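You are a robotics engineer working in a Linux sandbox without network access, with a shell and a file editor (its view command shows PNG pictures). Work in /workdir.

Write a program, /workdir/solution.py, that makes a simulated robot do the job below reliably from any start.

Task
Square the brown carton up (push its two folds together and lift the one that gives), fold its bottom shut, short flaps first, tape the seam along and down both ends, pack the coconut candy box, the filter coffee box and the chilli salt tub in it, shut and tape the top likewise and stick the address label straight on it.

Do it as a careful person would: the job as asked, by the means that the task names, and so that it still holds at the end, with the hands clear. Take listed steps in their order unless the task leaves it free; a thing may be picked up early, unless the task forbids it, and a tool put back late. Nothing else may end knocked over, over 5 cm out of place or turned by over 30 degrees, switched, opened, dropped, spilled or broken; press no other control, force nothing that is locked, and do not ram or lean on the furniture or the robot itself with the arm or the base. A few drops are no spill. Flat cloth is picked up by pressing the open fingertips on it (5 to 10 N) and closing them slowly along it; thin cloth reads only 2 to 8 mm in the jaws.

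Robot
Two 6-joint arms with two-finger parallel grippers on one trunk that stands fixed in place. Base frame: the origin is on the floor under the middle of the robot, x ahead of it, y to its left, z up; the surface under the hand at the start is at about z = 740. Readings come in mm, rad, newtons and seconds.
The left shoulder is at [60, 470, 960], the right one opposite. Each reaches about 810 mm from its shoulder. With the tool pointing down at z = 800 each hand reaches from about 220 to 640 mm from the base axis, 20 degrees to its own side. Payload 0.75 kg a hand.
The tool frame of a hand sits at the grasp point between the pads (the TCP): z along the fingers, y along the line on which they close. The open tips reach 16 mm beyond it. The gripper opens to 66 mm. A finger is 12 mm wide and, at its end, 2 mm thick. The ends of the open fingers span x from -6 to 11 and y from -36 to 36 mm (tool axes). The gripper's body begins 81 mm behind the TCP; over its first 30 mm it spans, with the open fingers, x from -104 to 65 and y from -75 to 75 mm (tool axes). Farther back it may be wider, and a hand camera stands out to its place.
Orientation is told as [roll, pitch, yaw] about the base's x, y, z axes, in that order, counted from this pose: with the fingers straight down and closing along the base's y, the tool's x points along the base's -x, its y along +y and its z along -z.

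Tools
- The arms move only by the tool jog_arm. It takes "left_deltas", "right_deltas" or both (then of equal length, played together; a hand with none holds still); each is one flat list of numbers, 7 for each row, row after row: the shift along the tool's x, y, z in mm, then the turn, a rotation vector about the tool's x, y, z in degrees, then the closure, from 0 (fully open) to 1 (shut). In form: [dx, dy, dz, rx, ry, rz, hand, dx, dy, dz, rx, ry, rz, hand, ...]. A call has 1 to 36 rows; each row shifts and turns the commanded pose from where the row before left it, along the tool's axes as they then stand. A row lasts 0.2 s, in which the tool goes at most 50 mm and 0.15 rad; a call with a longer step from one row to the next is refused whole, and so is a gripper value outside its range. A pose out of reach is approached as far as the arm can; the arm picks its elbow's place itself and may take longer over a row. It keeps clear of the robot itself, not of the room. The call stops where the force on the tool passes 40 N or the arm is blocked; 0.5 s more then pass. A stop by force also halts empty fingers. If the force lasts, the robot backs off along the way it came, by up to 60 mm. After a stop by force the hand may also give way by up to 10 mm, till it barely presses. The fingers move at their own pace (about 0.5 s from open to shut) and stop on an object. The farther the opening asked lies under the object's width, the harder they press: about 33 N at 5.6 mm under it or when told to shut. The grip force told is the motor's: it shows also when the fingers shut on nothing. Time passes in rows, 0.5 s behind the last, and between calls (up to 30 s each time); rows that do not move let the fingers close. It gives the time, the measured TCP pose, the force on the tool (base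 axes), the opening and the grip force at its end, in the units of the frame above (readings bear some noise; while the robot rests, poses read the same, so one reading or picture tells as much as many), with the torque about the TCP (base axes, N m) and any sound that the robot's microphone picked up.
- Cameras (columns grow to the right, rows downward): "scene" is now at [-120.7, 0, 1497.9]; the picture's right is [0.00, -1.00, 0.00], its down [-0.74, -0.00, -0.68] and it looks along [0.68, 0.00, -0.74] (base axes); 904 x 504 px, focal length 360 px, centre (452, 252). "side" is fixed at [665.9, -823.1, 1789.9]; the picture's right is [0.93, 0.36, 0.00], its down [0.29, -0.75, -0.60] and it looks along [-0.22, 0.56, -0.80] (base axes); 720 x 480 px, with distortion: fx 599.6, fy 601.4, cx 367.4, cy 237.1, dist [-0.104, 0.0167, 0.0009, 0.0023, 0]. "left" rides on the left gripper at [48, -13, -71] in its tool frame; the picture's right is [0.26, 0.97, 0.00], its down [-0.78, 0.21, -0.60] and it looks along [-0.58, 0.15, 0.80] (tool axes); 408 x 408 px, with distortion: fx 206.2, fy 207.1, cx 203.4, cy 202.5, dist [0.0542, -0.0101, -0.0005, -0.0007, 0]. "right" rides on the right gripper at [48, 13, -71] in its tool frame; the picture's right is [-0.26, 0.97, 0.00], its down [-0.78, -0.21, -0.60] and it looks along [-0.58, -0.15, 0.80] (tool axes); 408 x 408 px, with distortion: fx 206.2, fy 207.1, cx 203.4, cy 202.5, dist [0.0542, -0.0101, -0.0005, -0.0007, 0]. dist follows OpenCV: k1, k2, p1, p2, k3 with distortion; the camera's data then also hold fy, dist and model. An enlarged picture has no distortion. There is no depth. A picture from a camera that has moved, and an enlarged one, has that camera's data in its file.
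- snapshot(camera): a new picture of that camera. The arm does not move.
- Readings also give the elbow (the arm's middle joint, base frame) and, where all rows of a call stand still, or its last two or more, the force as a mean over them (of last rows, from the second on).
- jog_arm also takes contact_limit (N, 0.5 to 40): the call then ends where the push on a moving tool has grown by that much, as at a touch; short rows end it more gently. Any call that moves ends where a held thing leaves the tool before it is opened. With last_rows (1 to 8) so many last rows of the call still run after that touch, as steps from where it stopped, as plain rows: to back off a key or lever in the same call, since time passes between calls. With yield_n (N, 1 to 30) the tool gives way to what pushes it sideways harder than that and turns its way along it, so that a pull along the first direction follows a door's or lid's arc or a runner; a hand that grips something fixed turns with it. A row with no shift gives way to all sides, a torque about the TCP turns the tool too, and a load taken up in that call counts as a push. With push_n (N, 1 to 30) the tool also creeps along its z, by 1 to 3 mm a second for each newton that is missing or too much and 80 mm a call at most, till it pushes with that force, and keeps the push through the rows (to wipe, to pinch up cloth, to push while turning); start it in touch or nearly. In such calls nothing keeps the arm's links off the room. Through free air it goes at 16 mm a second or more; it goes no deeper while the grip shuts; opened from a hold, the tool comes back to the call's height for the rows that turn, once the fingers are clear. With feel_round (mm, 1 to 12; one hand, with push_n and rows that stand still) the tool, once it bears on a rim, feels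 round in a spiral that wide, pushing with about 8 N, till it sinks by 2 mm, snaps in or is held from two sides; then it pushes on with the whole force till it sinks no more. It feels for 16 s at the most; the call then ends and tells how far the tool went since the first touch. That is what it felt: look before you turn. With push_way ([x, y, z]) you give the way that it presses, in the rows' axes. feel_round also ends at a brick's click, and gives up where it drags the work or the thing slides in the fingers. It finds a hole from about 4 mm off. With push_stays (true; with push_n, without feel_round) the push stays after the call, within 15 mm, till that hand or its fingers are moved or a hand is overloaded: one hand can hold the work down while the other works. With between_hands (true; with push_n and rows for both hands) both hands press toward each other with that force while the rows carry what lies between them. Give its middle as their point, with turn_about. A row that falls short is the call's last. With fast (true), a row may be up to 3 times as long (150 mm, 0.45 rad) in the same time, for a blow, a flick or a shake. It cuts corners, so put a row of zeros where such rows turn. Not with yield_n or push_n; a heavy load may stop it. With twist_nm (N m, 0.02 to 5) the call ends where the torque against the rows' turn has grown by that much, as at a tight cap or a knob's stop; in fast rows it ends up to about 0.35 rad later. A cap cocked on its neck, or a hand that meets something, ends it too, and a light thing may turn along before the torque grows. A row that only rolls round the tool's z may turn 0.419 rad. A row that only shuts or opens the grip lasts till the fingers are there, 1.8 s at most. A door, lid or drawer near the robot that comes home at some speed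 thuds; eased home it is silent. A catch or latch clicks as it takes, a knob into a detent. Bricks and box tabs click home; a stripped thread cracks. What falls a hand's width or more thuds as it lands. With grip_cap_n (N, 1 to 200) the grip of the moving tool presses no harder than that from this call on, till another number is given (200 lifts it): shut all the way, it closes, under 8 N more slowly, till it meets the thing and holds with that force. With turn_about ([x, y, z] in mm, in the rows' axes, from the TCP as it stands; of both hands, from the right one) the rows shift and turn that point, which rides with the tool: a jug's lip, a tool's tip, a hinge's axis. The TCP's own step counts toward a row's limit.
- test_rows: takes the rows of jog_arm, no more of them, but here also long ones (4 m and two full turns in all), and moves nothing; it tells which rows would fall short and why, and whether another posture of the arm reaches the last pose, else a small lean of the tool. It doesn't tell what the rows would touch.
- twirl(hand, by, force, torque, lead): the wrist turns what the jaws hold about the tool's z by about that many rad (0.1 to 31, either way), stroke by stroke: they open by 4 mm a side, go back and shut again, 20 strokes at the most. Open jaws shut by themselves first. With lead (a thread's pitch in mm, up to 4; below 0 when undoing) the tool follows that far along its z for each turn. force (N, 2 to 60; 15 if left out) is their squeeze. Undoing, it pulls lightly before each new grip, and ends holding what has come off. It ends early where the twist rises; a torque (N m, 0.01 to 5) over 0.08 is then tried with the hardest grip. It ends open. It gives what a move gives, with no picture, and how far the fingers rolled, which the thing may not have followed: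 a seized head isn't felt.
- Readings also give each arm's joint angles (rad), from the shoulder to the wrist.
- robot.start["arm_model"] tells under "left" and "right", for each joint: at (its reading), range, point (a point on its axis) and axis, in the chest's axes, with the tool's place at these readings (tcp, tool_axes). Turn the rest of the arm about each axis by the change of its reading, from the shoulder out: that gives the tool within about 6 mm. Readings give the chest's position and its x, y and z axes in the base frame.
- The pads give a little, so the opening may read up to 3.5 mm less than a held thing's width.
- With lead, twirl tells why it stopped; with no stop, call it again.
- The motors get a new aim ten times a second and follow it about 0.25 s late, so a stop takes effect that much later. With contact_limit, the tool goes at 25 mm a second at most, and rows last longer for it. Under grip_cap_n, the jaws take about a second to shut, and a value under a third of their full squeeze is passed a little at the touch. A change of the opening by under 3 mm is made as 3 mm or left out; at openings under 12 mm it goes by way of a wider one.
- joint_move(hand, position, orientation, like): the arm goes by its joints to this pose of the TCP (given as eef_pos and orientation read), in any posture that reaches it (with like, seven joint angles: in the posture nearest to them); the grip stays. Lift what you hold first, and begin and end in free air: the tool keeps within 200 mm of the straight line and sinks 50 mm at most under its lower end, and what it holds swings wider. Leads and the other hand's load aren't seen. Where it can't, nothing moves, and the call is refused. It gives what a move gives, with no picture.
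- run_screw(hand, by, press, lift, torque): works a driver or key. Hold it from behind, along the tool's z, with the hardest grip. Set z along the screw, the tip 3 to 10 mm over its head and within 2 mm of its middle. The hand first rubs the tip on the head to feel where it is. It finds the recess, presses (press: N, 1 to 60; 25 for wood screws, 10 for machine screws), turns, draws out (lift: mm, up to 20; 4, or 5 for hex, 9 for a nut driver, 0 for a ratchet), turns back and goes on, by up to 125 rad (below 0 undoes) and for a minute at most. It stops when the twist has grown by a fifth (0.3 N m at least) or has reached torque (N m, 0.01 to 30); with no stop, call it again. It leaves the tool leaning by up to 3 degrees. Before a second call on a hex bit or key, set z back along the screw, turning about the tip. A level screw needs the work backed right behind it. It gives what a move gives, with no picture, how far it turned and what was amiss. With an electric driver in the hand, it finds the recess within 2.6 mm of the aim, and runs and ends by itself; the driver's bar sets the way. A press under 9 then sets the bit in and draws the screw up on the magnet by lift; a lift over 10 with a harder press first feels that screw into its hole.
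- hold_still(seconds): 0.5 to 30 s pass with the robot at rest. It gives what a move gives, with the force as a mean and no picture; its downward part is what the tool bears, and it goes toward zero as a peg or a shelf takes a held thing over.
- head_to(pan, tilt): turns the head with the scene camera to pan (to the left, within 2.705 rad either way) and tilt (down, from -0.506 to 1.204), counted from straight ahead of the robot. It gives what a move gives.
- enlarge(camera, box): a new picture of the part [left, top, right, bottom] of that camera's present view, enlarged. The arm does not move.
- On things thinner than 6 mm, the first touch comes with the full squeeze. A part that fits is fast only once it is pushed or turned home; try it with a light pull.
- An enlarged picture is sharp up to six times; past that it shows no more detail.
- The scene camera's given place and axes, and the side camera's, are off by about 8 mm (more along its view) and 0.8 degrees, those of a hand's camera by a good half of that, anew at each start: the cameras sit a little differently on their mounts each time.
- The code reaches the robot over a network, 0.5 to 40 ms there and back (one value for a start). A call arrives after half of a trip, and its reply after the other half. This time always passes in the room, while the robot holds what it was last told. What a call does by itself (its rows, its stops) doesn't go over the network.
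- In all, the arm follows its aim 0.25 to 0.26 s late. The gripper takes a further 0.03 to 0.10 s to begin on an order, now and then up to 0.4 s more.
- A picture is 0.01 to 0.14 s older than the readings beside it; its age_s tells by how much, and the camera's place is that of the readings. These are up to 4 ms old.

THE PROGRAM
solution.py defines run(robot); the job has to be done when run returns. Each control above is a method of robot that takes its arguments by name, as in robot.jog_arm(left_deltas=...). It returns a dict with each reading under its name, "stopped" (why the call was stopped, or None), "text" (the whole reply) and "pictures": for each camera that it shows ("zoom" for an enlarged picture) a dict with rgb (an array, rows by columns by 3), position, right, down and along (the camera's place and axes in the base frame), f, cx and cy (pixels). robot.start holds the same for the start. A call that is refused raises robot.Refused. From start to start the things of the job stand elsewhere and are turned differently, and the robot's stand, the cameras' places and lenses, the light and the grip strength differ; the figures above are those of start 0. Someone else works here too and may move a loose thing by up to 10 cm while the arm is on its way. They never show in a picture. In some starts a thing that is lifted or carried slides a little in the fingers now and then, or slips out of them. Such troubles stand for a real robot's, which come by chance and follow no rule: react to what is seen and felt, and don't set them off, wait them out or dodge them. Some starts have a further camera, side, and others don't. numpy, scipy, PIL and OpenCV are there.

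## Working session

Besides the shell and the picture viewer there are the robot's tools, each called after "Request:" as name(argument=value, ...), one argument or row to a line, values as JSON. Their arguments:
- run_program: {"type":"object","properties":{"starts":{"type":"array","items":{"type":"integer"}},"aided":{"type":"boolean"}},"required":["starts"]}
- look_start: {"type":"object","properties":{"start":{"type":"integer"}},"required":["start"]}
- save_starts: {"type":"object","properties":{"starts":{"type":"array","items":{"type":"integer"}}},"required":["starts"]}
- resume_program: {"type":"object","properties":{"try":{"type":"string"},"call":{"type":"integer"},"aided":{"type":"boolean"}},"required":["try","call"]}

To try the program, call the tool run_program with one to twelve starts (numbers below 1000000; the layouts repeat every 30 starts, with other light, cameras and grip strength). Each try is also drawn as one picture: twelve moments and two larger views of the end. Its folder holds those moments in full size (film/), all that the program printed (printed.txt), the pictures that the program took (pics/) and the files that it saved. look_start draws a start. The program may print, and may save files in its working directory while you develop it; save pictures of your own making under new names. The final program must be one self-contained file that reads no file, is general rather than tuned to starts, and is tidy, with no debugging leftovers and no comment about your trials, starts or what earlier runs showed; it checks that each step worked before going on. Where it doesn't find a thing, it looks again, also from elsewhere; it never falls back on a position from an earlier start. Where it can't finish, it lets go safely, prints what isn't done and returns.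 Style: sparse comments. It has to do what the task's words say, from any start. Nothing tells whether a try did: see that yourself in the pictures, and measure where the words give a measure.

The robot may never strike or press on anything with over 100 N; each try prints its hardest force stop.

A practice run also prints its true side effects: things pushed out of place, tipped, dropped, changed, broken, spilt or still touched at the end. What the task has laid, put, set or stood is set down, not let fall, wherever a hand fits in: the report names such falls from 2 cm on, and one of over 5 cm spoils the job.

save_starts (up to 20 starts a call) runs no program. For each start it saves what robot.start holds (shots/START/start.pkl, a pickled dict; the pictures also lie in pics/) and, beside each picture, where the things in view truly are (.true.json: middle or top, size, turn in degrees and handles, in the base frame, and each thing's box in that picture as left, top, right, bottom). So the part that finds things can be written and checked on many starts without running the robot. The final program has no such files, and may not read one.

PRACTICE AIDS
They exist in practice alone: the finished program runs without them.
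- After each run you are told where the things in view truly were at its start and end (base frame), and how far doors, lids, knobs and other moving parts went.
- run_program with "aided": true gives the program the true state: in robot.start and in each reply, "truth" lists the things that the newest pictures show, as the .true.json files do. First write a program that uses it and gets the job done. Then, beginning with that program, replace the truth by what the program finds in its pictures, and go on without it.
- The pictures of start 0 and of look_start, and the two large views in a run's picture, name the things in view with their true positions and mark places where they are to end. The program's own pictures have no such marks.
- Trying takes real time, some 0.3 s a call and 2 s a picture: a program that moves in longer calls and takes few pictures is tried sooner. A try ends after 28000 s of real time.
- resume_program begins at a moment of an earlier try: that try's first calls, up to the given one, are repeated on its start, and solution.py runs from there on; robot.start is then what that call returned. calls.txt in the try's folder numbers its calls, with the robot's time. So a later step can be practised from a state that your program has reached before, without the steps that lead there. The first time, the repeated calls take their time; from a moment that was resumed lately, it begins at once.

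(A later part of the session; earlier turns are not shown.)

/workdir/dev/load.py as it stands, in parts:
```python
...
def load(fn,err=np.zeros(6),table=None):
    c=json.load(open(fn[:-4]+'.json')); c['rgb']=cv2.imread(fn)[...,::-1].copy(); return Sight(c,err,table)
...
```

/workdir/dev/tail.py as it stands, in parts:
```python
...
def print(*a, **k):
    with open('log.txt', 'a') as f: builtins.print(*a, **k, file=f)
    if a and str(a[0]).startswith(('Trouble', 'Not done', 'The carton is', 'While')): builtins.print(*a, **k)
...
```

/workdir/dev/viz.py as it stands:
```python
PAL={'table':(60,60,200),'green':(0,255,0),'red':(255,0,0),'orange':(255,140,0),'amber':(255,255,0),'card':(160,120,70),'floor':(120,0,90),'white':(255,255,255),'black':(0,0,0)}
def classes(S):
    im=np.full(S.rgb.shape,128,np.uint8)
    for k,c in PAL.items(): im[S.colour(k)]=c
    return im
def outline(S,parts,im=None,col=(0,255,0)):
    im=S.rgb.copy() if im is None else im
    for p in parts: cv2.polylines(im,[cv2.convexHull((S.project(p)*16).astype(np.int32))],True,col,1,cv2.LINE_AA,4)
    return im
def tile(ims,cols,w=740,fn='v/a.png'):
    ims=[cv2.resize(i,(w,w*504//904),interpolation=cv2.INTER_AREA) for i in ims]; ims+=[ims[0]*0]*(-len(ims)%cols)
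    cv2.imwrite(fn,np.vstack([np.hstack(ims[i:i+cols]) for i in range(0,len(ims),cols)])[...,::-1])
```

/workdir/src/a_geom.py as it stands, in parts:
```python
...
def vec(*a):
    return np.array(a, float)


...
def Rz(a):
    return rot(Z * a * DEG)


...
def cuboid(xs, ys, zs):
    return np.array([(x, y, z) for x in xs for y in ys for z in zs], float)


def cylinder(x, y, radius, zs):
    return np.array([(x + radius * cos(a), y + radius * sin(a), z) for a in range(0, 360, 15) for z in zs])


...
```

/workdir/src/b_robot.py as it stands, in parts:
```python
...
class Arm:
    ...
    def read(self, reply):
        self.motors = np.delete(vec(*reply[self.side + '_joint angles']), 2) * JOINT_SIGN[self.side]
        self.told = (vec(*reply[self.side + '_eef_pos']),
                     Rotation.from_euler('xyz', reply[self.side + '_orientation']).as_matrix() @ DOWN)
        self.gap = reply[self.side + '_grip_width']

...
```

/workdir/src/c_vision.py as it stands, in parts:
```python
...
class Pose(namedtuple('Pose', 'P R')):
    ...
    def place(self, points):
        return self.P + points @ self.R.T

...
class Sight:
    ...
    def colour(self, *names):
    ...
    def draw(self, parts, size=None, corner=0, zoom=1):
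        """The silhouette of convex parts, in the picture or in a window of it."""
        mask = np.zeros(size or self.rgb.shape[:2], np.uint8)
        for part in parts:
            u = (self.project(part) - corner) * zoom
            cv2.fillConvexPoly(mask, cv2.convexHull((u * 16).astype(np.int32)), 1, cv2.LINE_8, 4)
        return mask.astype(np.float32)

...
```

```bash
cd /workdir; cat dev/load.py dev/layouts.py dev/fake.py dev/sub.py mont.py; ls runs/068_start3/pics | head -50; grep -h "touch" runs/05*/printed.txt | head
```

```text
import json,glob,sys,pickle
exec(''.join(open(f).read() for f in sorted(glob.glob('src/[a-y]_*.py')))+open('dev/viz.py').read())
np.set_printoptions(precision=2,suppress=True,linewidth=200)
def load(fn,err=np.zeros(6),table=None):
    c=json.load(open(fn[:-4]+'.json')); c['rgb']=cv2.imread(fn)[...,::-1].copy(); return Sight(c,err,table)
def states(run):
    out=[]
    with open(f'runs/{run}/state2.pkl','rb') as f:
        while True:
            try: out.append(pickle.load(f))
            except EOFError: return out
import json,glob
def layout(i):
    T={}
    for fn in glob.glob(f'/workdir/shots/{i}/pics/*.true.json'):
        t=json.load(open(fn)); t=t if isinstance(t,list) else t.get('things',t)
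        for x in t: T[x['name']]=x
    return T
if __name__=='__main__':
    for i in range(30):
        T=layout(i)
        print(i,*[f"{n.split()[1][:4]} {T[n]['centre'][0]:.0f},{T[n]['centre'][1]:.0f},{T[n]['yaw']:.0f}" if n in T else '-' for n in ('red tape gun','coconut candy box','filter coffee box','chilli salt tub','address label')],sep=' | ')
import sys; sys.path.insert(0,'/workdir')
from solution import *
import solution as S
class FArm(Arm):
    def __init__(s, side):
        s.side=side; s.zero=np.zeros(6); s.mount=ZERO; s.point=TIP; s.goal=Way(gap=OPEN)
L,Rr=FArm('left'),FArm('right')
def rep(arm,ways,tag=''):
    out=[]
    for q in postures(arm.side,*arm.tcp(ways[0])):
        qs=[q]
        last=arm.way_at(q)
        for w in ways:
            w=w.after(last)
            for u in last.towards(w,arm.rows_to(last,w,20,.07)):
                n=nearest_posture(arm.side,*arm.tcp(u),qs[-1])
                if n is None: qs=None; break
                qs.append(n)
            if qs is None: break
            last=w
        if qs is None: out.append('unreach'); continue
        qs=np.array(qs); out.append(f'room {arm.room(q,ways):.2f} lo {qs.min(0).round(1)} hi {qs.max(0).round(1)}')
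    print(tag,*out,sep=' | ')
def sub(fn,a,b):
    s=open(fn).read(); assert s.count(a)==1,(fn,s.count(a),a); open(fn,'w').write(s.replace(a,b))
def between(fn,a,b,new):
    s=open(fn).read(); i=s.index(a); j=s.index(b,i+1) if b else len(s); open(fn,'w').write(s[:i]+new+s[j:])
import sys
from PIL import Image, ImageDraw
# mont.py out cols width files...
out,cols,w=sys.argv[1],int(sys.argv[2]),int(sys.argv[3]); fs=sys.argv[4:]
ims=[Image.open(f).convert('RGB') for f in fs]
ims=[i.resize((w,int(i.height*w/i.width)),Image.LANCZOS) for i in ims]
rows=[ims[i:i+cols] for i in range(0,len(ims),cols)]
W=Image.new('RGB',(cols*w,sum(max(i.height for i in r) for r in rows)))
y=0;k=0
for r in rows:
    for j,i in enumerate(r):
        W.paste(i,(j*w,y)); ImageDraw.Draw(W).text((j*w+3,y+2),fs[k].split('/')[-1][:-4],fill=(255,255,0)); k+=1
    y+=max(i.height for i in r)
W.save(out)
000_left.json
000_left.png
000_right.json
000_right.png
000_scene.json
000_scene.png
000_side.json
000_side.png
004_scene.json
004_scene.png
008_zoom.json
008_zoom.png
010_zoom.json
010_zoom.png
012_zoom.json
012_zoom.png
015_zoom.json
015_zoom.png
017_zoom.json
017_zoom.png
019_zoom.json
019_zoom.png
022_zoom.json
022_zoom.png
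024_zoom.json
024_zoom.png
031_zoom.json
031_zoom.png
033_zoom.json
033_zoom.png
035_zoom.json
035_zoom.png
038_zoom.json
038_zoom.png
040_zoom.json
040_zoom.png
042_zoom.json
042_zoom.png
045_zoom.json
045_zoom.png
047_zoom.json
047_zoom.png
051_zoom.json
051_zoom.png
052_zoom.json
052_zoom.png
053_zoom.json
053_zoom.png
054_zoom.json
054_zoom.png
touch left 743.2; touch right 742.7; cal 29 0.62 [0.6 0.6 0.5] [0.1 -0.2 -0.2 -2.5 -1.7 -1.1] [-1.4 1.7 -2.1] [-0.1 0 0.1 -0.8 1.5 -0.4] [1.5 -1.5 -1.6]
touch left 741.9; touch right 742.8; cal 26 0.77 [8.9 4.3 1.5] [0.6 -0.3 -0.1 -3.4 -0.9 3.2] [0.3 0.2 -1.8] [0.9 0 0.1 -4.1 0.4 -0.5] [0.6 1.8 -1.5]
```

```bash
cd /workdir; cat dev/viz.py; ls runs/068_start26/pics | sed -n 43,56p; python3 mont.py v/a.png 2 750 runs/068_start3/pics/051_zoom.png runs/068_start3/pics/053_zoom.png runs/068_start26/pics/051_zoom.png runs/068_start26/fail95c.png; ls shots/3 shots/3/pics; python3 dev/layouts.py
```

```text
PAL={'table':(60,60,200),'green':(0,255,0),'red':(255,0,0),'orange':(255,140,0),'amber':(255,255,0),'card':(160,120,70),'floor':(120,0,90),'white':(255,255,255),'black':(0,0,0)}
def classes(S):
    im=np.full(S.rgb.shape,128,np.uint8)
    for k,c in PAL.items(): im[S.colour(k)]=c
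    return im
def outline(S,parts,im=None,col=(0,255,0)):
    im=S.rgb.copy() if im is None else im
    for p in parts: cv2.polylines(im,[cv2.convexHull((S.project(p)*16).astype(np.int32))],True,col,1,cv2.LINE_AA,4)
    return im
def tile(ims,cols,w=740,fn='v/a.png'):
    ims=[cv2.resize(i,(w,w*504//904),interpolation=cv2.INTER_AREA) for i in ims]; ims+=[ims[0]*0]*(-len(ims)%cols)
    cv2.imwrite(fn,np.vstack([np.hstack(ims[i:i+cols]) for i in range(0,len(ims),cols)])[...,::-1])
050_zoom.json
050_zoom.png
051_zoom.json
051_zoom.png
052_zoom.json
052_zoom.png
053_zoom.json
053_zoom.png
054_zoom.json
054_zoom.png
055_zoom.json
055_zoom.png
056_scene.json
056_scene.png
shots/3:
pics
start.pkl

shots/3/pics:
000_left.json
000_left.png
000_left.true.json
000_right.json
000_right.png
000_right.true.json
000_scene.json
000_scene.png
000_scene.true.json
000_side.json
000_side.png
000_side.true.json
0 | - | cand 323,93,1 | coff 441,300,-16 | salt 332,209,-111 | labe 472,144,-115
1 | - | cand 414,44,-22 | coff 310,145,0 | salt 352,266,110 | labe 505,160,-90
2 | - | cand 336,39,159 | coff 336,148,-160 | salt 367,297,79 | labe 566,101,-111
3 | - | cand 481,100,166 | coff 428,319,-73 | salt 354,140,-51 | labe 552,235,-103
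4 | - | cand 481,194,91 | coff 352,166,-31 | salt 423,313,-132 | labe 592,202,-71
5 | - | cand 389,104,87 | coff 293,67,53 | salt 404,270,-19 | labe 520,193,-67
6 | - | cand 400,140,-155 | coff 381,258,-21 | salt 461,395,-92 | labe 582,250,-78
7 | - | cand 360,52,-9 | coff 318,148,-3 | salt 326,280,38 | labe 495,152,-95
8 | - | cand 340,183,-98 | coff 407,370,150 | salt 477,95,-31 | labe 555,210,-90
9 | - | cand 386,131,-12 | coff 393,253,-83 | salt 314,228,-176 | labe 526,140,-73
10 | - | cand 433,153,78 | coff 309,340,-100 | salt 482,348,55 | labe 555,210,-90
11 | - | cand 392,90,-6 | coff 498,270,-174 | salt 526,96,-132 | labe 658,167,-79
12 | - | cand 320,60,0 | coff 437,260,0 | salt 282,302,103 | labe 505,160,-90
13 | - | cand 488,19,-22 | coff 253,222,152 | salt 305,68,34 | labe 471,181,-80
14 | - | cand 340,151,-47 | coff 300,336,100 | salt 428,280,5 | labe 505,210,-90
15 | - | cand 371,88,-156 | coff 424,221,-11 | salt 514,58,10 | labe 622,110,-91
16 | - | cand 414,209,0 | coff 431,281,179 | salt 314,302,32 | labe 555,160,-90
17 | tape 533,-502,28 | cand 555,61,-11 | coff 400,81,79 | salt 388,233,100 | labe 572,192,-102
18 | - | cand 326,271,-58 | coff 436,320,79 | salt 445,226,-90 | labe 555,260,-90
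19 | - | cand 553,45,-179 | coff 340,293,-140 | salt 398,83,-168 | labe 559,162,-78
20 | - | cand 364,169,8 | coff 436,292,129 | salt 524,111,138 | labe 643,207,-98
21 | - | cand 370,60,0 | coff 360,145,0 | salt 314,313,159 | labe 555,160,-90
22 | - | cand 384,58,0 | coff 560,37,5 | salt 381,291,-164 | labe 555,160,-90
23 | - | cand 398,339,107 | coff 340,221,6 | salt 476,118,-91 | labe 555,210,-90
24 | - | cand 429,98,16 | coff 434,245,-141 | salt 316,316,62 | labe 587,222,-111
25 | - | cand 314,84,15 | coff 457,305,-170 | salt 313,211,-9 | labe 456,190,-101
26 | - | cand 573,41,162 | coff 383,49,-111 | salt 466,280,131 | labe 555,160,-90
27 | - | cand 317,57,-12 | coff 333,348,-7 | salt 297,253,-5 | labe 457,79,-91
28 | - | cand 431,154,10 | coff 427,369,-156 | salt 576,68,114 | labe 542,268,-91
29 | - | cand 374,114,177 | coff 495,301,-157 | salt 333,241,-171 | labe 539,176,-87
```

View /workdir/v/a.png

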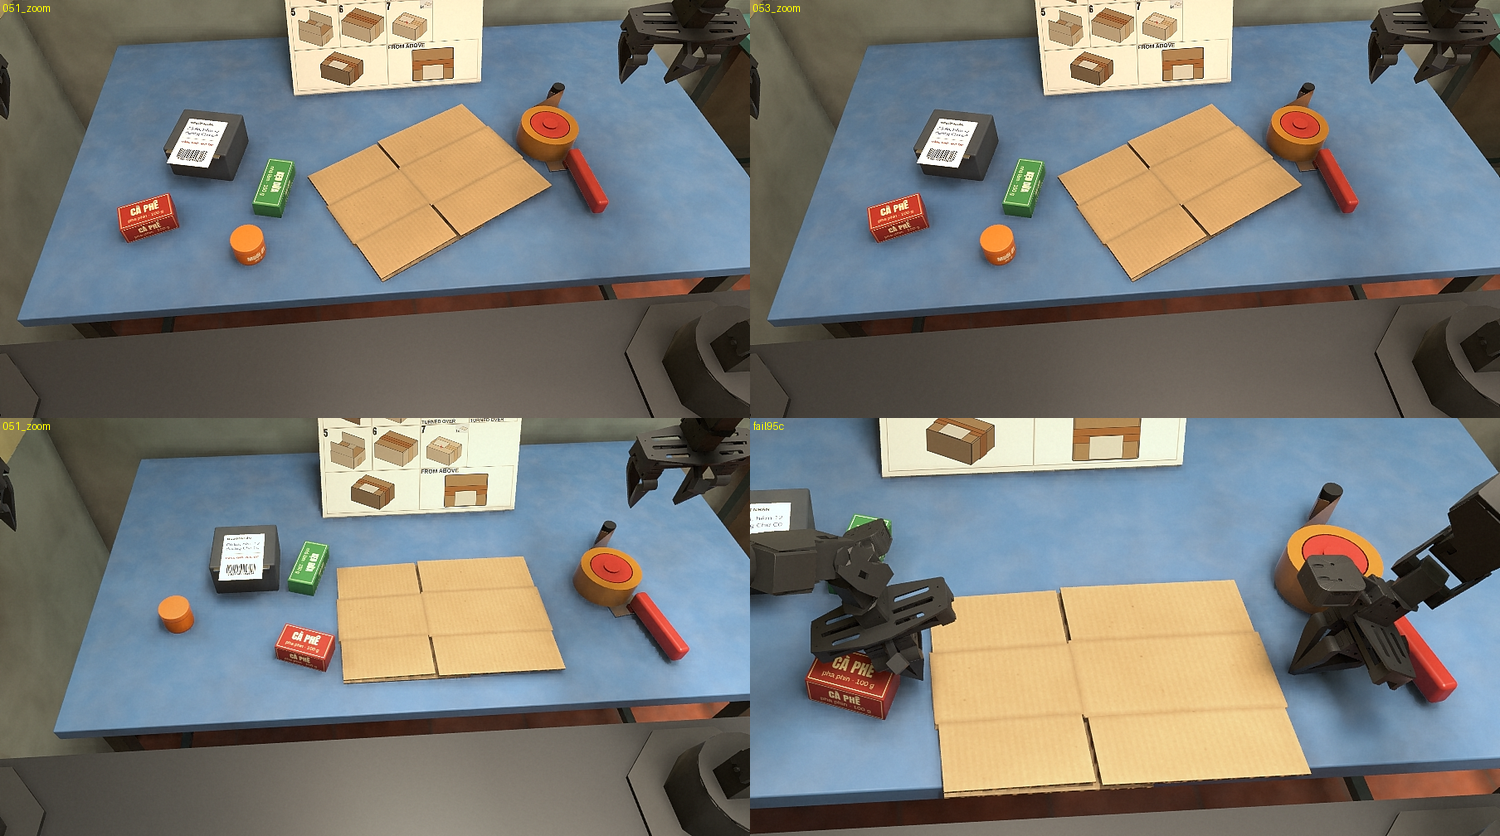

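Request:
save_starts(
  starts=[100,101,102,103,104,105,106,107,108,109,110,111,112,113,114,115,116,117,118,119],
)

```text
shots/100: start.pkl, pics/000_scene.true.json, pics/000_right.true.json, pics/000_left.true.json, pics/000_side.true.json
shots/101: start.pkl, pics/000_scene.true.json, pics/000_right.true.json, pics/000_left.true.json, pics/000_side.true.json
shots/102: start.pkl, pics/000_scene.true.json, pics/000_right.true.json, pics/000_left.true.json, pics/000_side.true.json
shots/103: start.pkl, pics/000_scene.true.json, pics/000_right.true.json, pics/000_left.true.json, pics/000_side.true.json
shots/104: start.pkl, pics/000_scene.true.json, pics/000_right.true.json, pics/000_left.true.json, pics/000_side.true.json
shots/105: start.pkl, pics/000_scene.true.json, pics/000_right.true.json, pics/000_left.true.json, pics/000_side.true.json
shots/106: start.pkl, pics/000_scene.true.json, pics/000_right.true.json, pics/000_left.true.json, pics/000_side.true.json
shots/107: start.pkl, pics/000_scene.true.json, pics/000_right.true.json, pics/000_left.true.json, pics/000_side.true.json
shots/108: start.pkl, pics/000_scene.true.json, pics/000_right.true.json, pics/000_left.true.json, pics/000_side.true.json
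shots/109: start.pkl, pics/000_scene.true.json, pics/000_right.true.json, pics/000_left.true.json, pics/000_side.true.json
shots/110: start.pkl, pics/000_scene.true.json, pics/000_right.true.json, pics/000_left.true.json, pics/000_side.true.json
shots/111: start.pkl, pics/000_scene.true.json, pics/000_right.true.json, pics/000_left.true.json, pics/000_side.true.json
shots/112: start.pkl, pics/000_scene.true.json, pics/000_right.true.json, pics/000_left.true.json, pics/000_side.true.json
shots/113: start.pkl, pics/000_scene.true.json, pics/000_right.true.json, pics/000_left.true.json, pics/000_side.true.json
shots/114: start.pkl, pics/000_scene.true.json, pics/000_right.true.json, pics/000_left.true.json, pics/000_side.true.json
shots/115: start.pkl, pics/000_scene.true.json, pics/000_right.true.json, pics/000_left.true.json, pics/000_side.true.json
shots/116: start.pkl, pics/000_scene.true.json, pics/000_right.true.json, pics/000_left.true.json, pics/000_side.true.json
shots/117: start.pkl, pics/000_scene.true.json, pics/000_right.true.json, pics/000_left.true.json, pics/000_side.true.json
shots/118: start.pkl, pics/000_scene.true.json, pics/000_right.true.json, pics/000_left.true.json, pics/000_side.true.json
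shots/119: start.pkl, pics/000_scene.true.json, pics/000_right.true.json, pics/000_left.true.json, pics/000_side.true.json
```

Request:
save_starts(
  starts=[120,121,122,123,124,125,126,127,128,129,130,131,132,133,134,135,136,137,138,139],
)

```text
shots/120: start.pkl, pics/000_scene.true.json, pics/000_right.true.json, pics/000_left.true.json, pics/000_side.true.json
shots/121: start.pkl, pics/000_scene.true.json, pics/000_right.true.json, pics/000_left.true.json, pics/000_side.true.json
shots/122: start.pkl, pics/000_scene.true.json, pics/000_right.true.json, pics/000_left.true.json, pics/000_side.true.json
shots/123: start.pkl, pics/000_scene.true.json, pics/000_right.true.json, pics/000_left.true.json, pics/000_side.true.json
shots/124: start.pkl, pics/000_scene.true.json, pics/000_right.true.json, pics/000_left.true.json, pics/000_side.true.json
shots/125: start.pkl, pics/000_scene.true.json, pics/000_right.true.json, pics/000_left.true.json, pics/000_side.true.json
shots/126: start.pkl, pics/000_scene.true.json, pics/000_right.true.json, pics/000_left.true.json, pics/000_side.true.json
shots/127: start.pkl, pics/000_scene.true.json, pics/000_right.true.json, pics/000_left.true.json, pics/000_side.true.json
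shots/128: start.pkl, pics/000_scene.true.json, pics/000_right.true.json, pics/000_left.true.json, pics/000_side.true.json
shots/129: start.pkl, pics/000_scene.true.json, pics/000_right.true.json, pics/000_left.true.json, pics/000_side.true.json
shots/130: start.pkl, pics/000_scene.true.json, pics/000_right.true.json, pics/000_left.true.json, pics/000_side.true.json
shots/131: start.pkl, pics/000_scene.true.json, pics/000_right.true.json, pics/000_left.true.json, pics/000_side.true.json
shots/132: start.pkl, pics/000_scene.true.json, pics/000_right.true.json, pics/000_left.true.json, pics/000_side.true.json
shots/133: start.pkl, pics/000_scene.true.json, pics/000_right.true.json, pics/000_left.true.json, pics/000_side.true.json
shots/134: start.pkl, pics/000_scene.true.json, pics/000_right.true.json, pics/000_left.true.json, pics/000_side.true.json
shots/135: start.pkl, pics/000_scene.true.json, pics/000_right.true.json, pics/000_left.true.json, pics/000_side.true.json
shots/136: start.pkl, pics/000_scene.true.json, pics/000_right.true.json, pics/000_left.true.json, pics/000_side.true.json
shots/137: start.pkl, pics/000_scene.true.json, pics/000_right.true.json, pics/000_left.true.json, pics/000_side.true.json
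shots/138: start.pkl, pics/000_scene.true.json, pics/000_right.true.json, pics/000_left.true.json, pics/000_side.true.json
shots/139: start.pkl, pics/000_scene.true.json, pics/000_right.true.json, pics/000_left.true.json, pics/000_side.true.json
```

```bash
cd /workdir; python3 -c "
import json
t=json.load(open('shots/3/pics/000_scene.true.json'))
t=t if isinstance(t,list) else t.get('things',t)
for x in t: print(x)
" | cut -c1-260
```

```text
{'name': 'brown carton', 'centre': [445.0, -114.0, 742.0], 'size': [220.0, 101.0, 4.0], 'yaw': -63.0, 'tilt': 0, 'foot_top_z': [740.0, 743.0]}
{'name': 'coconut candy box', 'centre': [481.0, 100.0, 757.0], 'size': [110.0, 50.0, 34.0], 'yaw': 166.0, 'tilt': 0, 'foot_top_z': [740.0, 774.0], 'box': [410, 158, 441, 200]}
{'name': 'brown carton inside', 'top': [405.0, -134.0, 823.0], 'size': [208.0, 148.0], 'yaw': -63.0}
{'name': 'filter coffee box', 'centre': [428.0, 319.0, 760.0], 'size': [90.0, 52.0, 40.0], 'yaw': -73.0, 'tilt': 0, 'foot_top_z': [740.0, 780.0], 'box': [322, 176, 362, 207]}
{'name': 'chilli salt tub', 'centre': [354.0, 140.0, 763.0], 'size': [54.0, 54.0, 46.0], 'yaw': -51.0, 'tilt': 0, 'foot_top_z': [740.0, 786.0], 'box': [394, 201, 418, 229]}
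{'name': 'address label', 'centre': [552.0, 235.0, 815.0], 'size': [76.0, 114.0, 0.0], 'yaw': -103.0, 'tilt': 0, 'foot_top_z': [814.0, 816.0], 'box': [355, 126, 397, 160]}
{'name': 'brown carton left bottom flap', 'centre': [354.0, -126.0, 748.0], 'handles': [[336.0, -164.0, 749.0]], 'moves': 'turns', 'axis': [0.45, -0.89, 0.03], 'pivot': [390.0, -108.0, 748.0], 'now': 0.0, 'shut_open': [90.0, 0.0], 'box': [477, 199, 546, 246]}
{'name': 'brown carton front bottom flap', 'centre': [364.0, -155.0, 742.0], 'handles': [[319.0, -138.0, 742.0]], 'moves': 'turns', 'axis': [-0.45, 0.89, 0.0], 'pivot': [400.0, -137.0, 742.0], 'now': 0.0, 'shut_open': [90.0, 0.0], 'box': [478, 201, 566, 248]}
{'name': 'brown carton left wall', 'centre': [432.0, -87.0, 748.0], 'moves': 'turns', 'axis': [-0.89, -0.45, 0.0], 'pivot': [468.0, -158.0, 749.0], 'now': 2.0, 'shut_open': [90.0, 0.0], 'box': [460, 174, 530, 222]}
{'name': 'brown carton back bottom flap', 'centre': [436.0, -298.0, 751.0], 'handles': [[423.0, -344.0, 751.0]], 'moves': 'turns', 'axis': [0.45, -0.89, 0.0], 'pivot': [472.0, -279.0, 751.0], 'now': 0.0, 'shut_open': [90.0, 0.0], 'box': [533, 173, 618, 223]}
{'name': 'brown carton left top flap', 'centre': [510.0, -48.0, 748.0], 'handles': [[539.0, -33.0, 748.0]], 'moves': 'turns', 'axis': [-0.45, 0.89, -0.03], 'pivot': [473.0, -66.0, 748.0], 'now': 0.0, 'shut_open': [90.0, 0.0], 'box': [449, 154, 512, 194]}
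{'name': 'label feeder', 'centre': [577.0, 229.0, 777.0], 'size': [120.0, 118.0, 75.0], 'yaw': -103.0, 'tilt': 0, 'foot_top_z': [740.0, 815.0], 'box': [353, 119, 410, 172]}
{'name': 'brown carton front top flap', 'centre': [527.0, -73.0, 742.0], 'handles': [[556.0, -58.0, 742.0]], 'moves': 'turns', 'axis': [0.45, -0.89, 0.0], 'pivot': [490.0, -91.0, 742.0], 'now': 0.0, 'shut_open': [90.0, 0.0], 'box': [448, 155, 512, 194]}
{'name': 'brown carton back wall', 'centre': [517.0, -257.0, 751.0], 'moves': 'turns', 'axis': [-0.89, -0.45, 0.0], 'pivot': [567.0, -355.0, 749.0], 'now': 178.0, 'shut_open': [90.0, 0.0], 'box': [512, 148, 601, 200]}
{'name': 'brown carton right bottom flap', 'centre': [453.0, -323.0, 745.0], 'handles': [[412.0, -315.0, 744.0]], 'moves': 'turns', 'axis': [-0.45, 0.89, -0.03], 'pivot': [489.0, -305.0, 745.0], 'now': -0.0, 'shut_open': [90.0, 0.0]}
{'name': 'brown carton right wall', 'centre': [531.0, -284.0, 745.0], 'moves': 'turns', 'axis': [-0.89, -0.45, 0.0], 'pivot': [495.0, -212.0, 743.0], 'now': 2.0, 'shut_open': [90.0, 0.0]}
```

```bash
cd /workdir
cat > /tmp/col.py <<'E'
exec(open('dev/load.py').read())
import os
rows={}
for i in list(range(30))+list(range(100,140)):
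    fn=f'shots/{i}/pics/000_scene.png'
    if not os.path.exists(fn): continue
    S=load(fn); S.colour('table')
    t=json.load(open(fn[:-4]+'.true.json')); t=t if isinstance(t,list) else t.get('things',t); T={x['name']:x for x in t}
    logs=np.log(cv2.GaussianBlur(S.rgb.astype(np.float32),(0,0),.8)+4)-S.table_colour
    r,l,b=np.moveaxis(logs,-1,0); r=r-l; b=b-l
    for n,k in (('chilli salt tub','tub'),('filter coffee box','coffee'),('coconut candy box','candy'),('brown carton back wall','card')):
        if n not in T or 'box' not in T[n]: continue
        x0,y0,x1,y1=T[n]['box']; w,h=x1-x0,y1-y0
        sl=(slice(int(y0+.2*h),int(y0+(.5 if k=='tub' else .8)*h)),slice(int(x0+.3*w),int(x0+.7*w)))
        m=(l[sl]>-.7) if k in('tub','card') else np.ones_like(l[sl],bool)
        m&=(b[sl]<-.3)
        if m.mean()<.8: continue
        rows.setdefault(k,[]).append((i,np.median(r[sl][m]),np.median(b[sl][m]),np.median(l[sl][m]),*np.median(S.rgb[sl][m],0),*np.exp(S.table_colour)-4))
for k,v in rows.items():
    v=np.array(v); print(k,len(v)); print(np.percentile(v[:,1:],[0,5,50,95,100],axis=0).round(2))
v=np.array(rows['tub']); print(v[np.argsort(v[:,1])][:8].round(2)); print(v[np.argsort(-v[:,2])][:5].round(2))
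S=load('runs/068_start3/pics/051_zoom.png'); S.colour('table'); print(np.exp(S.table_colour), S.rgb[285:292,296:302].mean((0,1)), S.rgb[305:312,288:294].mean((0,1)))
S2=load('runs/068_start26/pics/051_zoom.png')
tile([S.rgb,classes(S),S2.rgb,classes(S2)],2)
E
python3 /tmp/col.py
```

```text
tub 69
[[  0.49  -1.76  -0.5  181.    85.    14.    66.23  84.21  98.02]
 [  0.64  -1.67  -0.37 191.4   94.4   19.    76.99  94.71 111.92]
 [  0.89  -1.48  -0.02 228.   117.    28.    99.99 124.67 144.18]
 [  0.95  -0.94   0.13 255.   160.4   73.2  136.52 163.55 193.92]
 [  0.96  -0.72   0.18 255.   173.    94.   155.6  190.54 217.4 ]]
coffee 67
[[  0.74  -0.59  -0.68 102.    31.    20.    66.23  84.21  98.02]
 [  0.79  -0.56  -0.59 132.3   41.45  25.    76.85  94.26 111.7 ]
 [  0.93  -0.51  -0.38 161.    65.    41.    99.23 123.51 143.75]
 [  1.07  -0.42  -0.16 211.1  105.    74.7  126.09 154.22 181.24]
 [  1.11  -0.39  -0.06 239.   112.    92.   151.24 181.96 215.87]]
candy 70
[[ -0.31  -0.76   0.05  62.   106.    55.    66.23  84.21  98.02]
 [ -0.17  -0.73   0.13  69.45 111.9   57.45  77.06  94.94 112.02]
 [ -0.09  -0.64   0.22  91.75 147.    76.75  99.61 124.55 143.97]
 [ -0.02  -0.56   0.31 129.55 189.3  112.   136.39 163.53 193.75]
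 [  0.    -0.51   0.43 149.5  228.   129.   155.6  190.54 217.4 ]]
card 70
[[  0.24  -0.63   0.11 137.   103.    65.    66.23  84.21  98.02]
 [  0.32  -0.63   0.14 158.45 121.35  73.45  77.06  94.94 112.02]
 [  0.47  -0.59   0.19 197.   152.5   98.25  99.61 124.55 143.97]
 [  0.5   -0.45   0.32 251.55 209.4  154.5  136.39 163.53 193.75]
 [  0.52  -0.41   0.58 255.   242.   181.   155.6  190.54 217.4 ]]
[[115.     0.49  -0.72   0.13 255.   173.    94.   134.87 151.77 172.25]
 [139.     0.6   -0.75   0.12 231.   158.    84.   110.96 139.63 160.83]
 [108.     0.62  -0.86   0.08 222.   150.    79.   108.49 139.42 179.03]
 [123.     0.63  -0.98   0.06 255.   173.    76.   126.69 163.31 195.29]
 [ 28.     0.65  -0.95   0.05 255.   163.    69.   124.71 155.27 175.92]
 [ 19.     0.72  -0.95   0.08 251.   146.    62.   111.18 134.03 153.91]
 [134.     0.73  -1.05   0.07 254.   162.    65.   113.07 151.14 181.33]
 [135.     0.76  -0.93   0.07 237.   142.    60.   101.53 131.99 147.22]]
[[115.     0.49  -0.72   0.13 255.   173.    94.   134.87 151.77 172.25]
 [139.     0.6   -0.75   0.12 231.   158.    84.   110.96 139.63 160.83]
 [108.     0.62  -0.86   0.08 222.   150.    79.   108.49 139.42 179.03]
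 [135.     0.76  -0.93   0.07 237.   142.    60.   101.53 131.99 147.22]
 [ 28.     0.65  -0.95   0.05 255.   163.    69.   124.71 155.27 175.92]]
[111.62 136.7  160.72] [254.38 149.6   55.45] [161.24  73.88  28.26]
```

View /workdir/v/a.png

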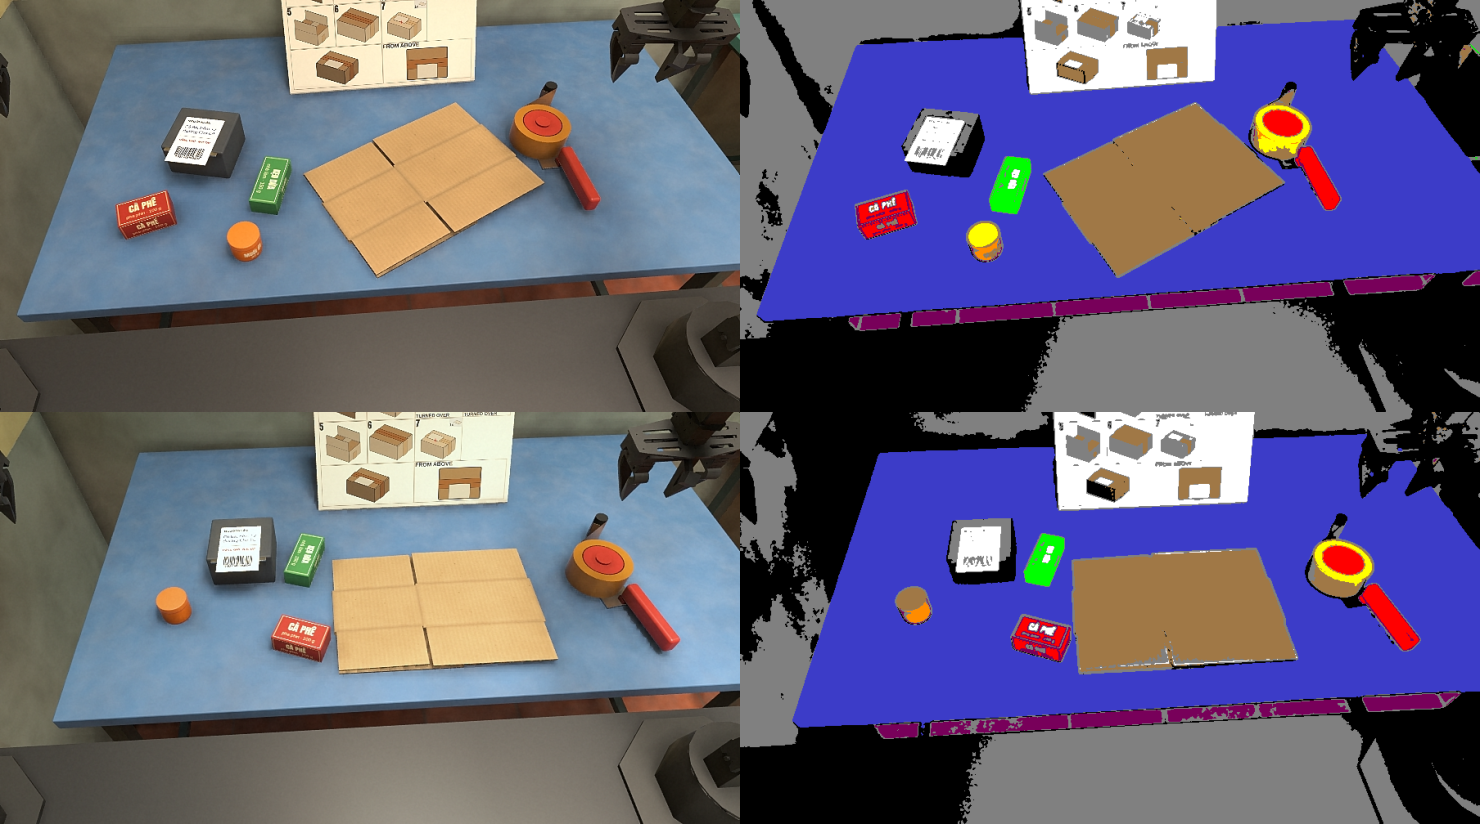

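```bash
cd /workdir; cat > /tmp/col2.py <<'E'
exec(open('dev/load.py').read())
import os
pts={}
for i in list(range(30))+list(range(100,140)):
    fn=f'shots/{i}/pics/000_scene.png'
    S=load(fn); S.colour('table')
    T={}
    for f in glob.glob(f'shots/{i}/pics/*.true.json'):
        t=json.load(open(f)); t=t if isinstance(t,list) else t.get('things',t); T.update({x['name']:x for x in t})
    rgb=cv2.GaussianBlur(S.rgb.astype(np.float32),(0,0),.8)
    logs=np.log(rgb+4)-S.table_colour
    r,l,b=np.moveaxis(logs,-1,0); r=r-l; b=b-l
    def add(k,m):
        if m.sum()>5: pts.setdefault(k,[]).append((i,np.median(r[m]),np.median(b[m]),np.median(l[m]),*np.median(rgb[m],0)))
    def P(n,dz=0): return Pose(vec(*T[n]['centre'])+Z*dz,Rz(T[n]['yaw']))
    if 'address label' in T:
        m=(S.draw([P('address label').place(cuboid((-30,30),(-45,45),(0,)))])>0)
        if m.any(): add('label',m&(l>=np.percentile(l[m],70))&(l>0))
    if 'brown carton' in T:
        for x in (-60,60,200):
            for y in (-90,90): add('card',(S.draw([P('brown carton').place(cuboid((x-20,x+20),(y-15,y+15),(5,)))])>0)&(l>-.3)&(b<-.2))
    if 'chilli salt tub' in T:
        add('tub',(S.draw([P('chilli salt tub').place(cylinder(0,0,12,(23,)))])>0)&(l>-.7)&(b<-.4))
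    add('amber',(b<-.85)&(r<.75)&(np.arange(904)>520)[None]&(l>-.2))
    add('handle',(b>-.85)&(r>.75)&(np.arange(904)>520)[None]&(np.arange(504)<230)[:,None]&(l>-.7))
    add('board',(l>.4)&(b>-.45)&(np.arange(504)<120)[:,None]&(abs(np.arange(904)-500)<100)[None])
    add('table',(b-r>-.2)&(l>.08))
im=np.full((700,1400,3),255,np.uint8)
col=dict(label=(0,0,0),card=(150,100,40),tub=(255,120,0),amber=(200,200,0),handle=(255,0,0),board=(0,180,0),table=(0,0,255))
for v in np.arange(-.2,1.7,.2): cv2.line(im,(int((v+.3)*700),0),(int((v+.3)*700),700),(220,220,220)); cv2.putText(im,f'{v:.1f}',(int((v+.3)*700),12),0,.4,(0,0,0))
for v in np.arange(-1.8,.2,.2): cv2.line(im,(0,int((.15-v)*350)),(1400,int((.15-v)*350)),(220,220,220)); cv2.putText(im,f'{v:.1f}',(0,int((.15-v)*350)),0,.4,(0,0,0))
for k,v in pts.items():
    for p in v: cv2.circle(im,(int((p[1]+.3)*700),int((.15-p[2])*350)),4 if p[4]>247 else 2,col[k],1 if p[4]>247 else -1)
cv2.imwrite('v/a.png',im[...,::-1])
v=np.array(pts['card']); print(v[np.argsort(-v[:,2])][:12].round(2))
v=np.array(pts['label']); print(v[np.argsort(v[:,2])][:4].round(2))
E
python3 /tmp/col2.py
```

```text
[[127.     0.21  -0.38   0.33 254.69 254.41 198.98]
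 [112.     0.23  -0.39   0.24 250.6  242.28 185.69]
 [112.     0.24  -0.41   0.23 250.52 239.99 180.27]
 [114.     0.32  -0.44   0.61 203.21 198.71 151.85]
 [114.     0.32  -0.44   0.53 188.49 182.49 139.25]
 [114.     0.32  -0.44   0.57 194.87 189.25 144.05]
 [127.     0.25  -0.44   0.29 254.39 243.84 178.31]
 [114.     0.32  -0.45   0.55 191.48 185.43 140.56]
 [126.     0.26  -0.45   0.33 251.84 229.58 169.41]
 [127.     0.28  -0.46   0.26 254.06 235.84 169.39]
 [126.     0.27  -0.46   0.32 251.78 228.02 167.23]
 [114.     0.33  -0.46   0.47 177.98 171.08 127.74]]
[[103.     0.29  -0.33   0.49 195.44 186.43 167.25]
 [ 17.     0.28  -0.32   0.69 237.97 222.33 195.88]
 [132.     0.26  -0.31   0.78 241.53 225.67 198.33]
 [  6.     0.27  -0.3    0.72 240.68 229.05 199.53]]
```

View /workdir/v/a.png

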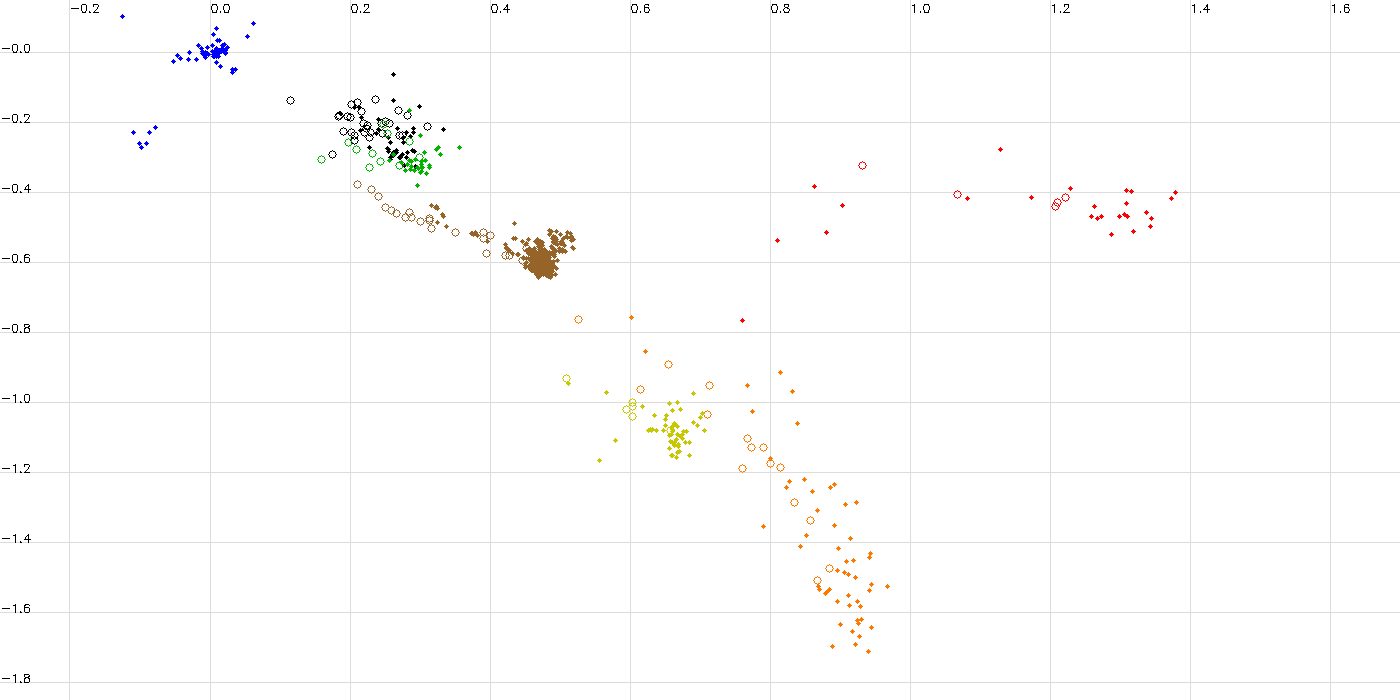

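```bash
cd /workdir; cat > /tmp/c3.py <<'E'
exec(open('dev/load.py').read())
ims=[]
for i in map(int,sys.argv[1:]):
    S=load(f'shots/{i}/pics/000_scene.png'); c=classes(S)
    ims+=[S.rgb[70:290,290:684],c[70:290,290:684]]
tile(ims,4,w=380)
E
python3 /tmp/c3.py 112 114 127 115 126 139 108 103
```

```text
(no output)
```

View /workdir/v/a.png

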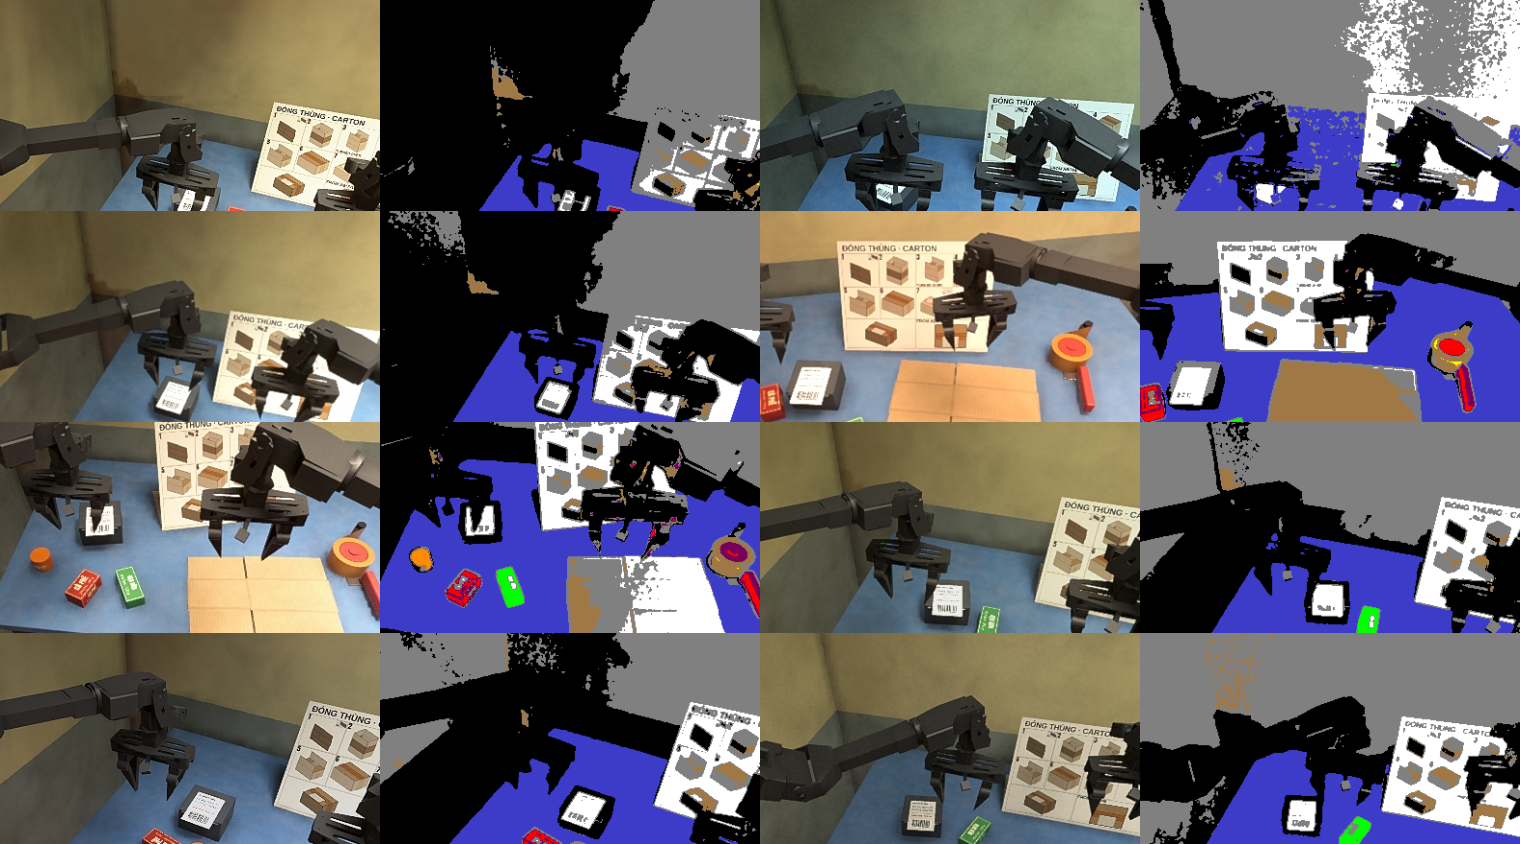

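```bash
cd /workdir; cat > /tmp/c4.py <<'E'
exec(open('dev/load.py').read())
for run in sys.argv[1:]:
  for fn in sorted(glob.glob(f'runs/{run}/pics/*.png')):
    S=load(fn); 
    if run[:3]=='068' and int(fn.split('/')[-1][:3])%5: continue
    if run[:3]!='068' and S.origin[2]>1400: continue
    logs=np.log(S.rgb+4.); bl=logs[...,2]-logs[...,0]>.2
    print(fn.split('/')[-1][:-4],S.origin.round(),round(bl.mean(),2),np.median(S.rgb[bl],0) if bl.any() else '',S.rgb.mean().round())
E
python3 /tmp/c4.py 066_start16 068_start26 | head -60
```

```text
320_zoom [365. 195. 880.] 0.35 [ 97. 123. 148.] 97.0
339_zoom [310.  35. 861.] 0.36 [ 95. 111. 129.] 90.0
358_zoom [265. 288. 894.] 0.47 [ 90. 113. 136.] 89.0
377_zoom [288.  64. 872.] 0.4 [ 89. 106. 123.] 91.0
397_zoom [380. 266. 887.] 0.48 [ 87. 110. 132.] 86.0
416_zoom [297.  26. 867.] 0.36 [ 91. 107. 124.] 84.0
000_left [ 226.   82. 1138.] 0.18 [130. 149. 169.] 108.0
000_right [ 324. -175. 1078.] 0.17 [123. 142. 162.] 123.0
000_scene [-136.   23. 1483.] 0.15 [112. 143. 169.] 110.0
000_side [ 116. -697. 1409.] 0.28 [118. 141. 163.] 116.0
010_zoom [-123.   -5. 1494.] 0.47 [103. 130. 153.] 107.0
030_zoom [-123.   -5. 1494.] 0.36 [128. 159. 187.] 147.0
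035_zoom [-123.   -5. 1494.] 0.38 [122. 154. 182.] 138.0
050_zoom [-123.   -5. 1494.] 0.37 [118. 149. 175.] 123.0
055_zoom [-123.   -5. 1494.] 0.37 [118. 149. 175.] 123.0
100_zoom [-127.   25. 1494.] 0.21 [106. 134. 158.] 123.0
105_zoom [-130.  -33. 1494.] 0.33 [111. 141. 164.] 122.0
110_zoom [ 116. -697. 1409.] 0.19 [133. 156. 179.] 115.0
120_scene [-127.   25. 1494.] 0.15 [110. 142. 167.] 114.0
125_zoom [-123.   -5. 1494.] 0.35 [118. 150. 176.] 124.0
130_scene [-123.   -5. 1494.] 0.15 [108. 141. 159.] 106.0
150_scene [-123.   -5. 1494.] 0.13 [101. 129. 151.] 107.0
160_zoom [-123.   -5. 1494.] 0.35 [119. 150. 177.] 124.0
165_scene [-123.   -5. 1494.] 0.15 [108. 141. 159.] 105.0
170_zoom [-127.   25. 1494.] 0.23 [116. 147. 172.] 123.0
195_zoom [-123.   -5. 1494.] 0.41 [119. 149. 174.] 130.0
205_scene [-123.   -5. 1494.] 0.13 [103. 132. 154.] 107.0
210_scene [-123.   -5. 1494.] 0.13 [102. 130. 151.] 108.0
225_scene [-123.   -5. 1494.] 0.15 [108. 141. 159.] 106.0
250_scene [-123.   -5. 1494.] 0.13 [101. 129. 151.] 107.0
265_scene [-123.   -5. 1494.] 0.15 [108. 141. 159.] 105.0
290_scene [-123.   -5. 1494.] 0.13 [101. 129. 151.] 107.0
```

```bash
cd /workdir; grep -n "'black'\|'warm'\|'floor'\|'amber'\|'orange'\|table_colour" src/*.py | cut -c1-150; git status 2>&1 | head -1; ls runs | wc -l; du -sh runs; df -h /workdir | tail -1
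```

```text
src/b_robot.py:169:        self.wide = self.table_colour = None
src/b_robot.py:242:        return Sight(picture, self.camera_error, self.table_colour)
src/c_vision.py:23:TUB = Good('chilli salt tub', 'orange', 54, 54, 46, 'z')
src/c_vision.py:87:    def __init__(self, picture, error, table_colour=None):
src/c_vision.py:90:        self.table_colour, self.classes = table_colour, None
src/c_vision.py:111:            if self.table_colour is None:
src/c_vision.py:113:                self.table_colour = np.median(logs[bluish], 0) if bluish.any() else np.log(vec(94, 117, 140))
src/c_vision.py:114:            r, light, b = np.moveaxis(logs - self.table_colour, -1, 0)
src/c_vision.py:121:                'orange': (r > .74) & (b < -.95),
src/c_vision.py:122:                'amber': (r > .5) & (r < .76) & (b < -1),
src/c_vision.py:124:                'floor': (r > .68) & (r < 1) & (b > -.68),
src/c_vision.py:125:                'warm': r > .42,
src/c_vision.py:127:                'black': dull & (light < -.42)}
src/c_vision.py:225:BEHIND_CARD = 'table', 'white', 'floor', 'green', 'red', 'orange'
src/c_vision.py:287:    layers = [(lambda *x: [pose(*x).place(GUN_HANDLE)], ['red'], ['table', 'floor']),
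src/c_vision.py:288:              (lambda *x: [pose(*x).place(GUN_ROLL)], ['amber', 'red'], ['table'])]
src/c_vision.py:289:    for _, outline in sight.blobs(sight.colour('amber', 'red'), GUN_HEIGHT + 24, 7000):
src/c_vision.py:290:        if sight.share([outline], 'amber') < .1:
src/c_vision.py:292:        seen = sight.blobs(sight.colour('amber') & (sight.draw([outline]) > 0), GUN_HEIGHT, 500)
src/d_start.py:53:    rig.table_colour = rig.wide.table_colour
src/e_erect.py:175:        x, quality = sight.fit([(shape, ['card', 'amber'], BEHIND_CARD[:3])], starts, (8, 8, 4, 4)[:count])
src/g_tape.py:18:    layer = placed(GUN_HANDLE, GUN_ROLL), ['warm'], ['table', 'white']
src/g_tape.py:21:    if quality < .85 or sight.share(placed(GUN_ROLL)(*x), 'amber', 'orange') < .15:
src/i_label.py:50:    x, quality = sight.fit([(shape, ['white'], ['card', 'amber', 'table'])], [(0, 0, yaw, 30) for yaw in (-20, 0, 20)], (4, 4, 4, 8)
bash: line 213: git: command not found
78
1.8G	runs
/dev/vda        252G  3.6G   78G   5% /
```

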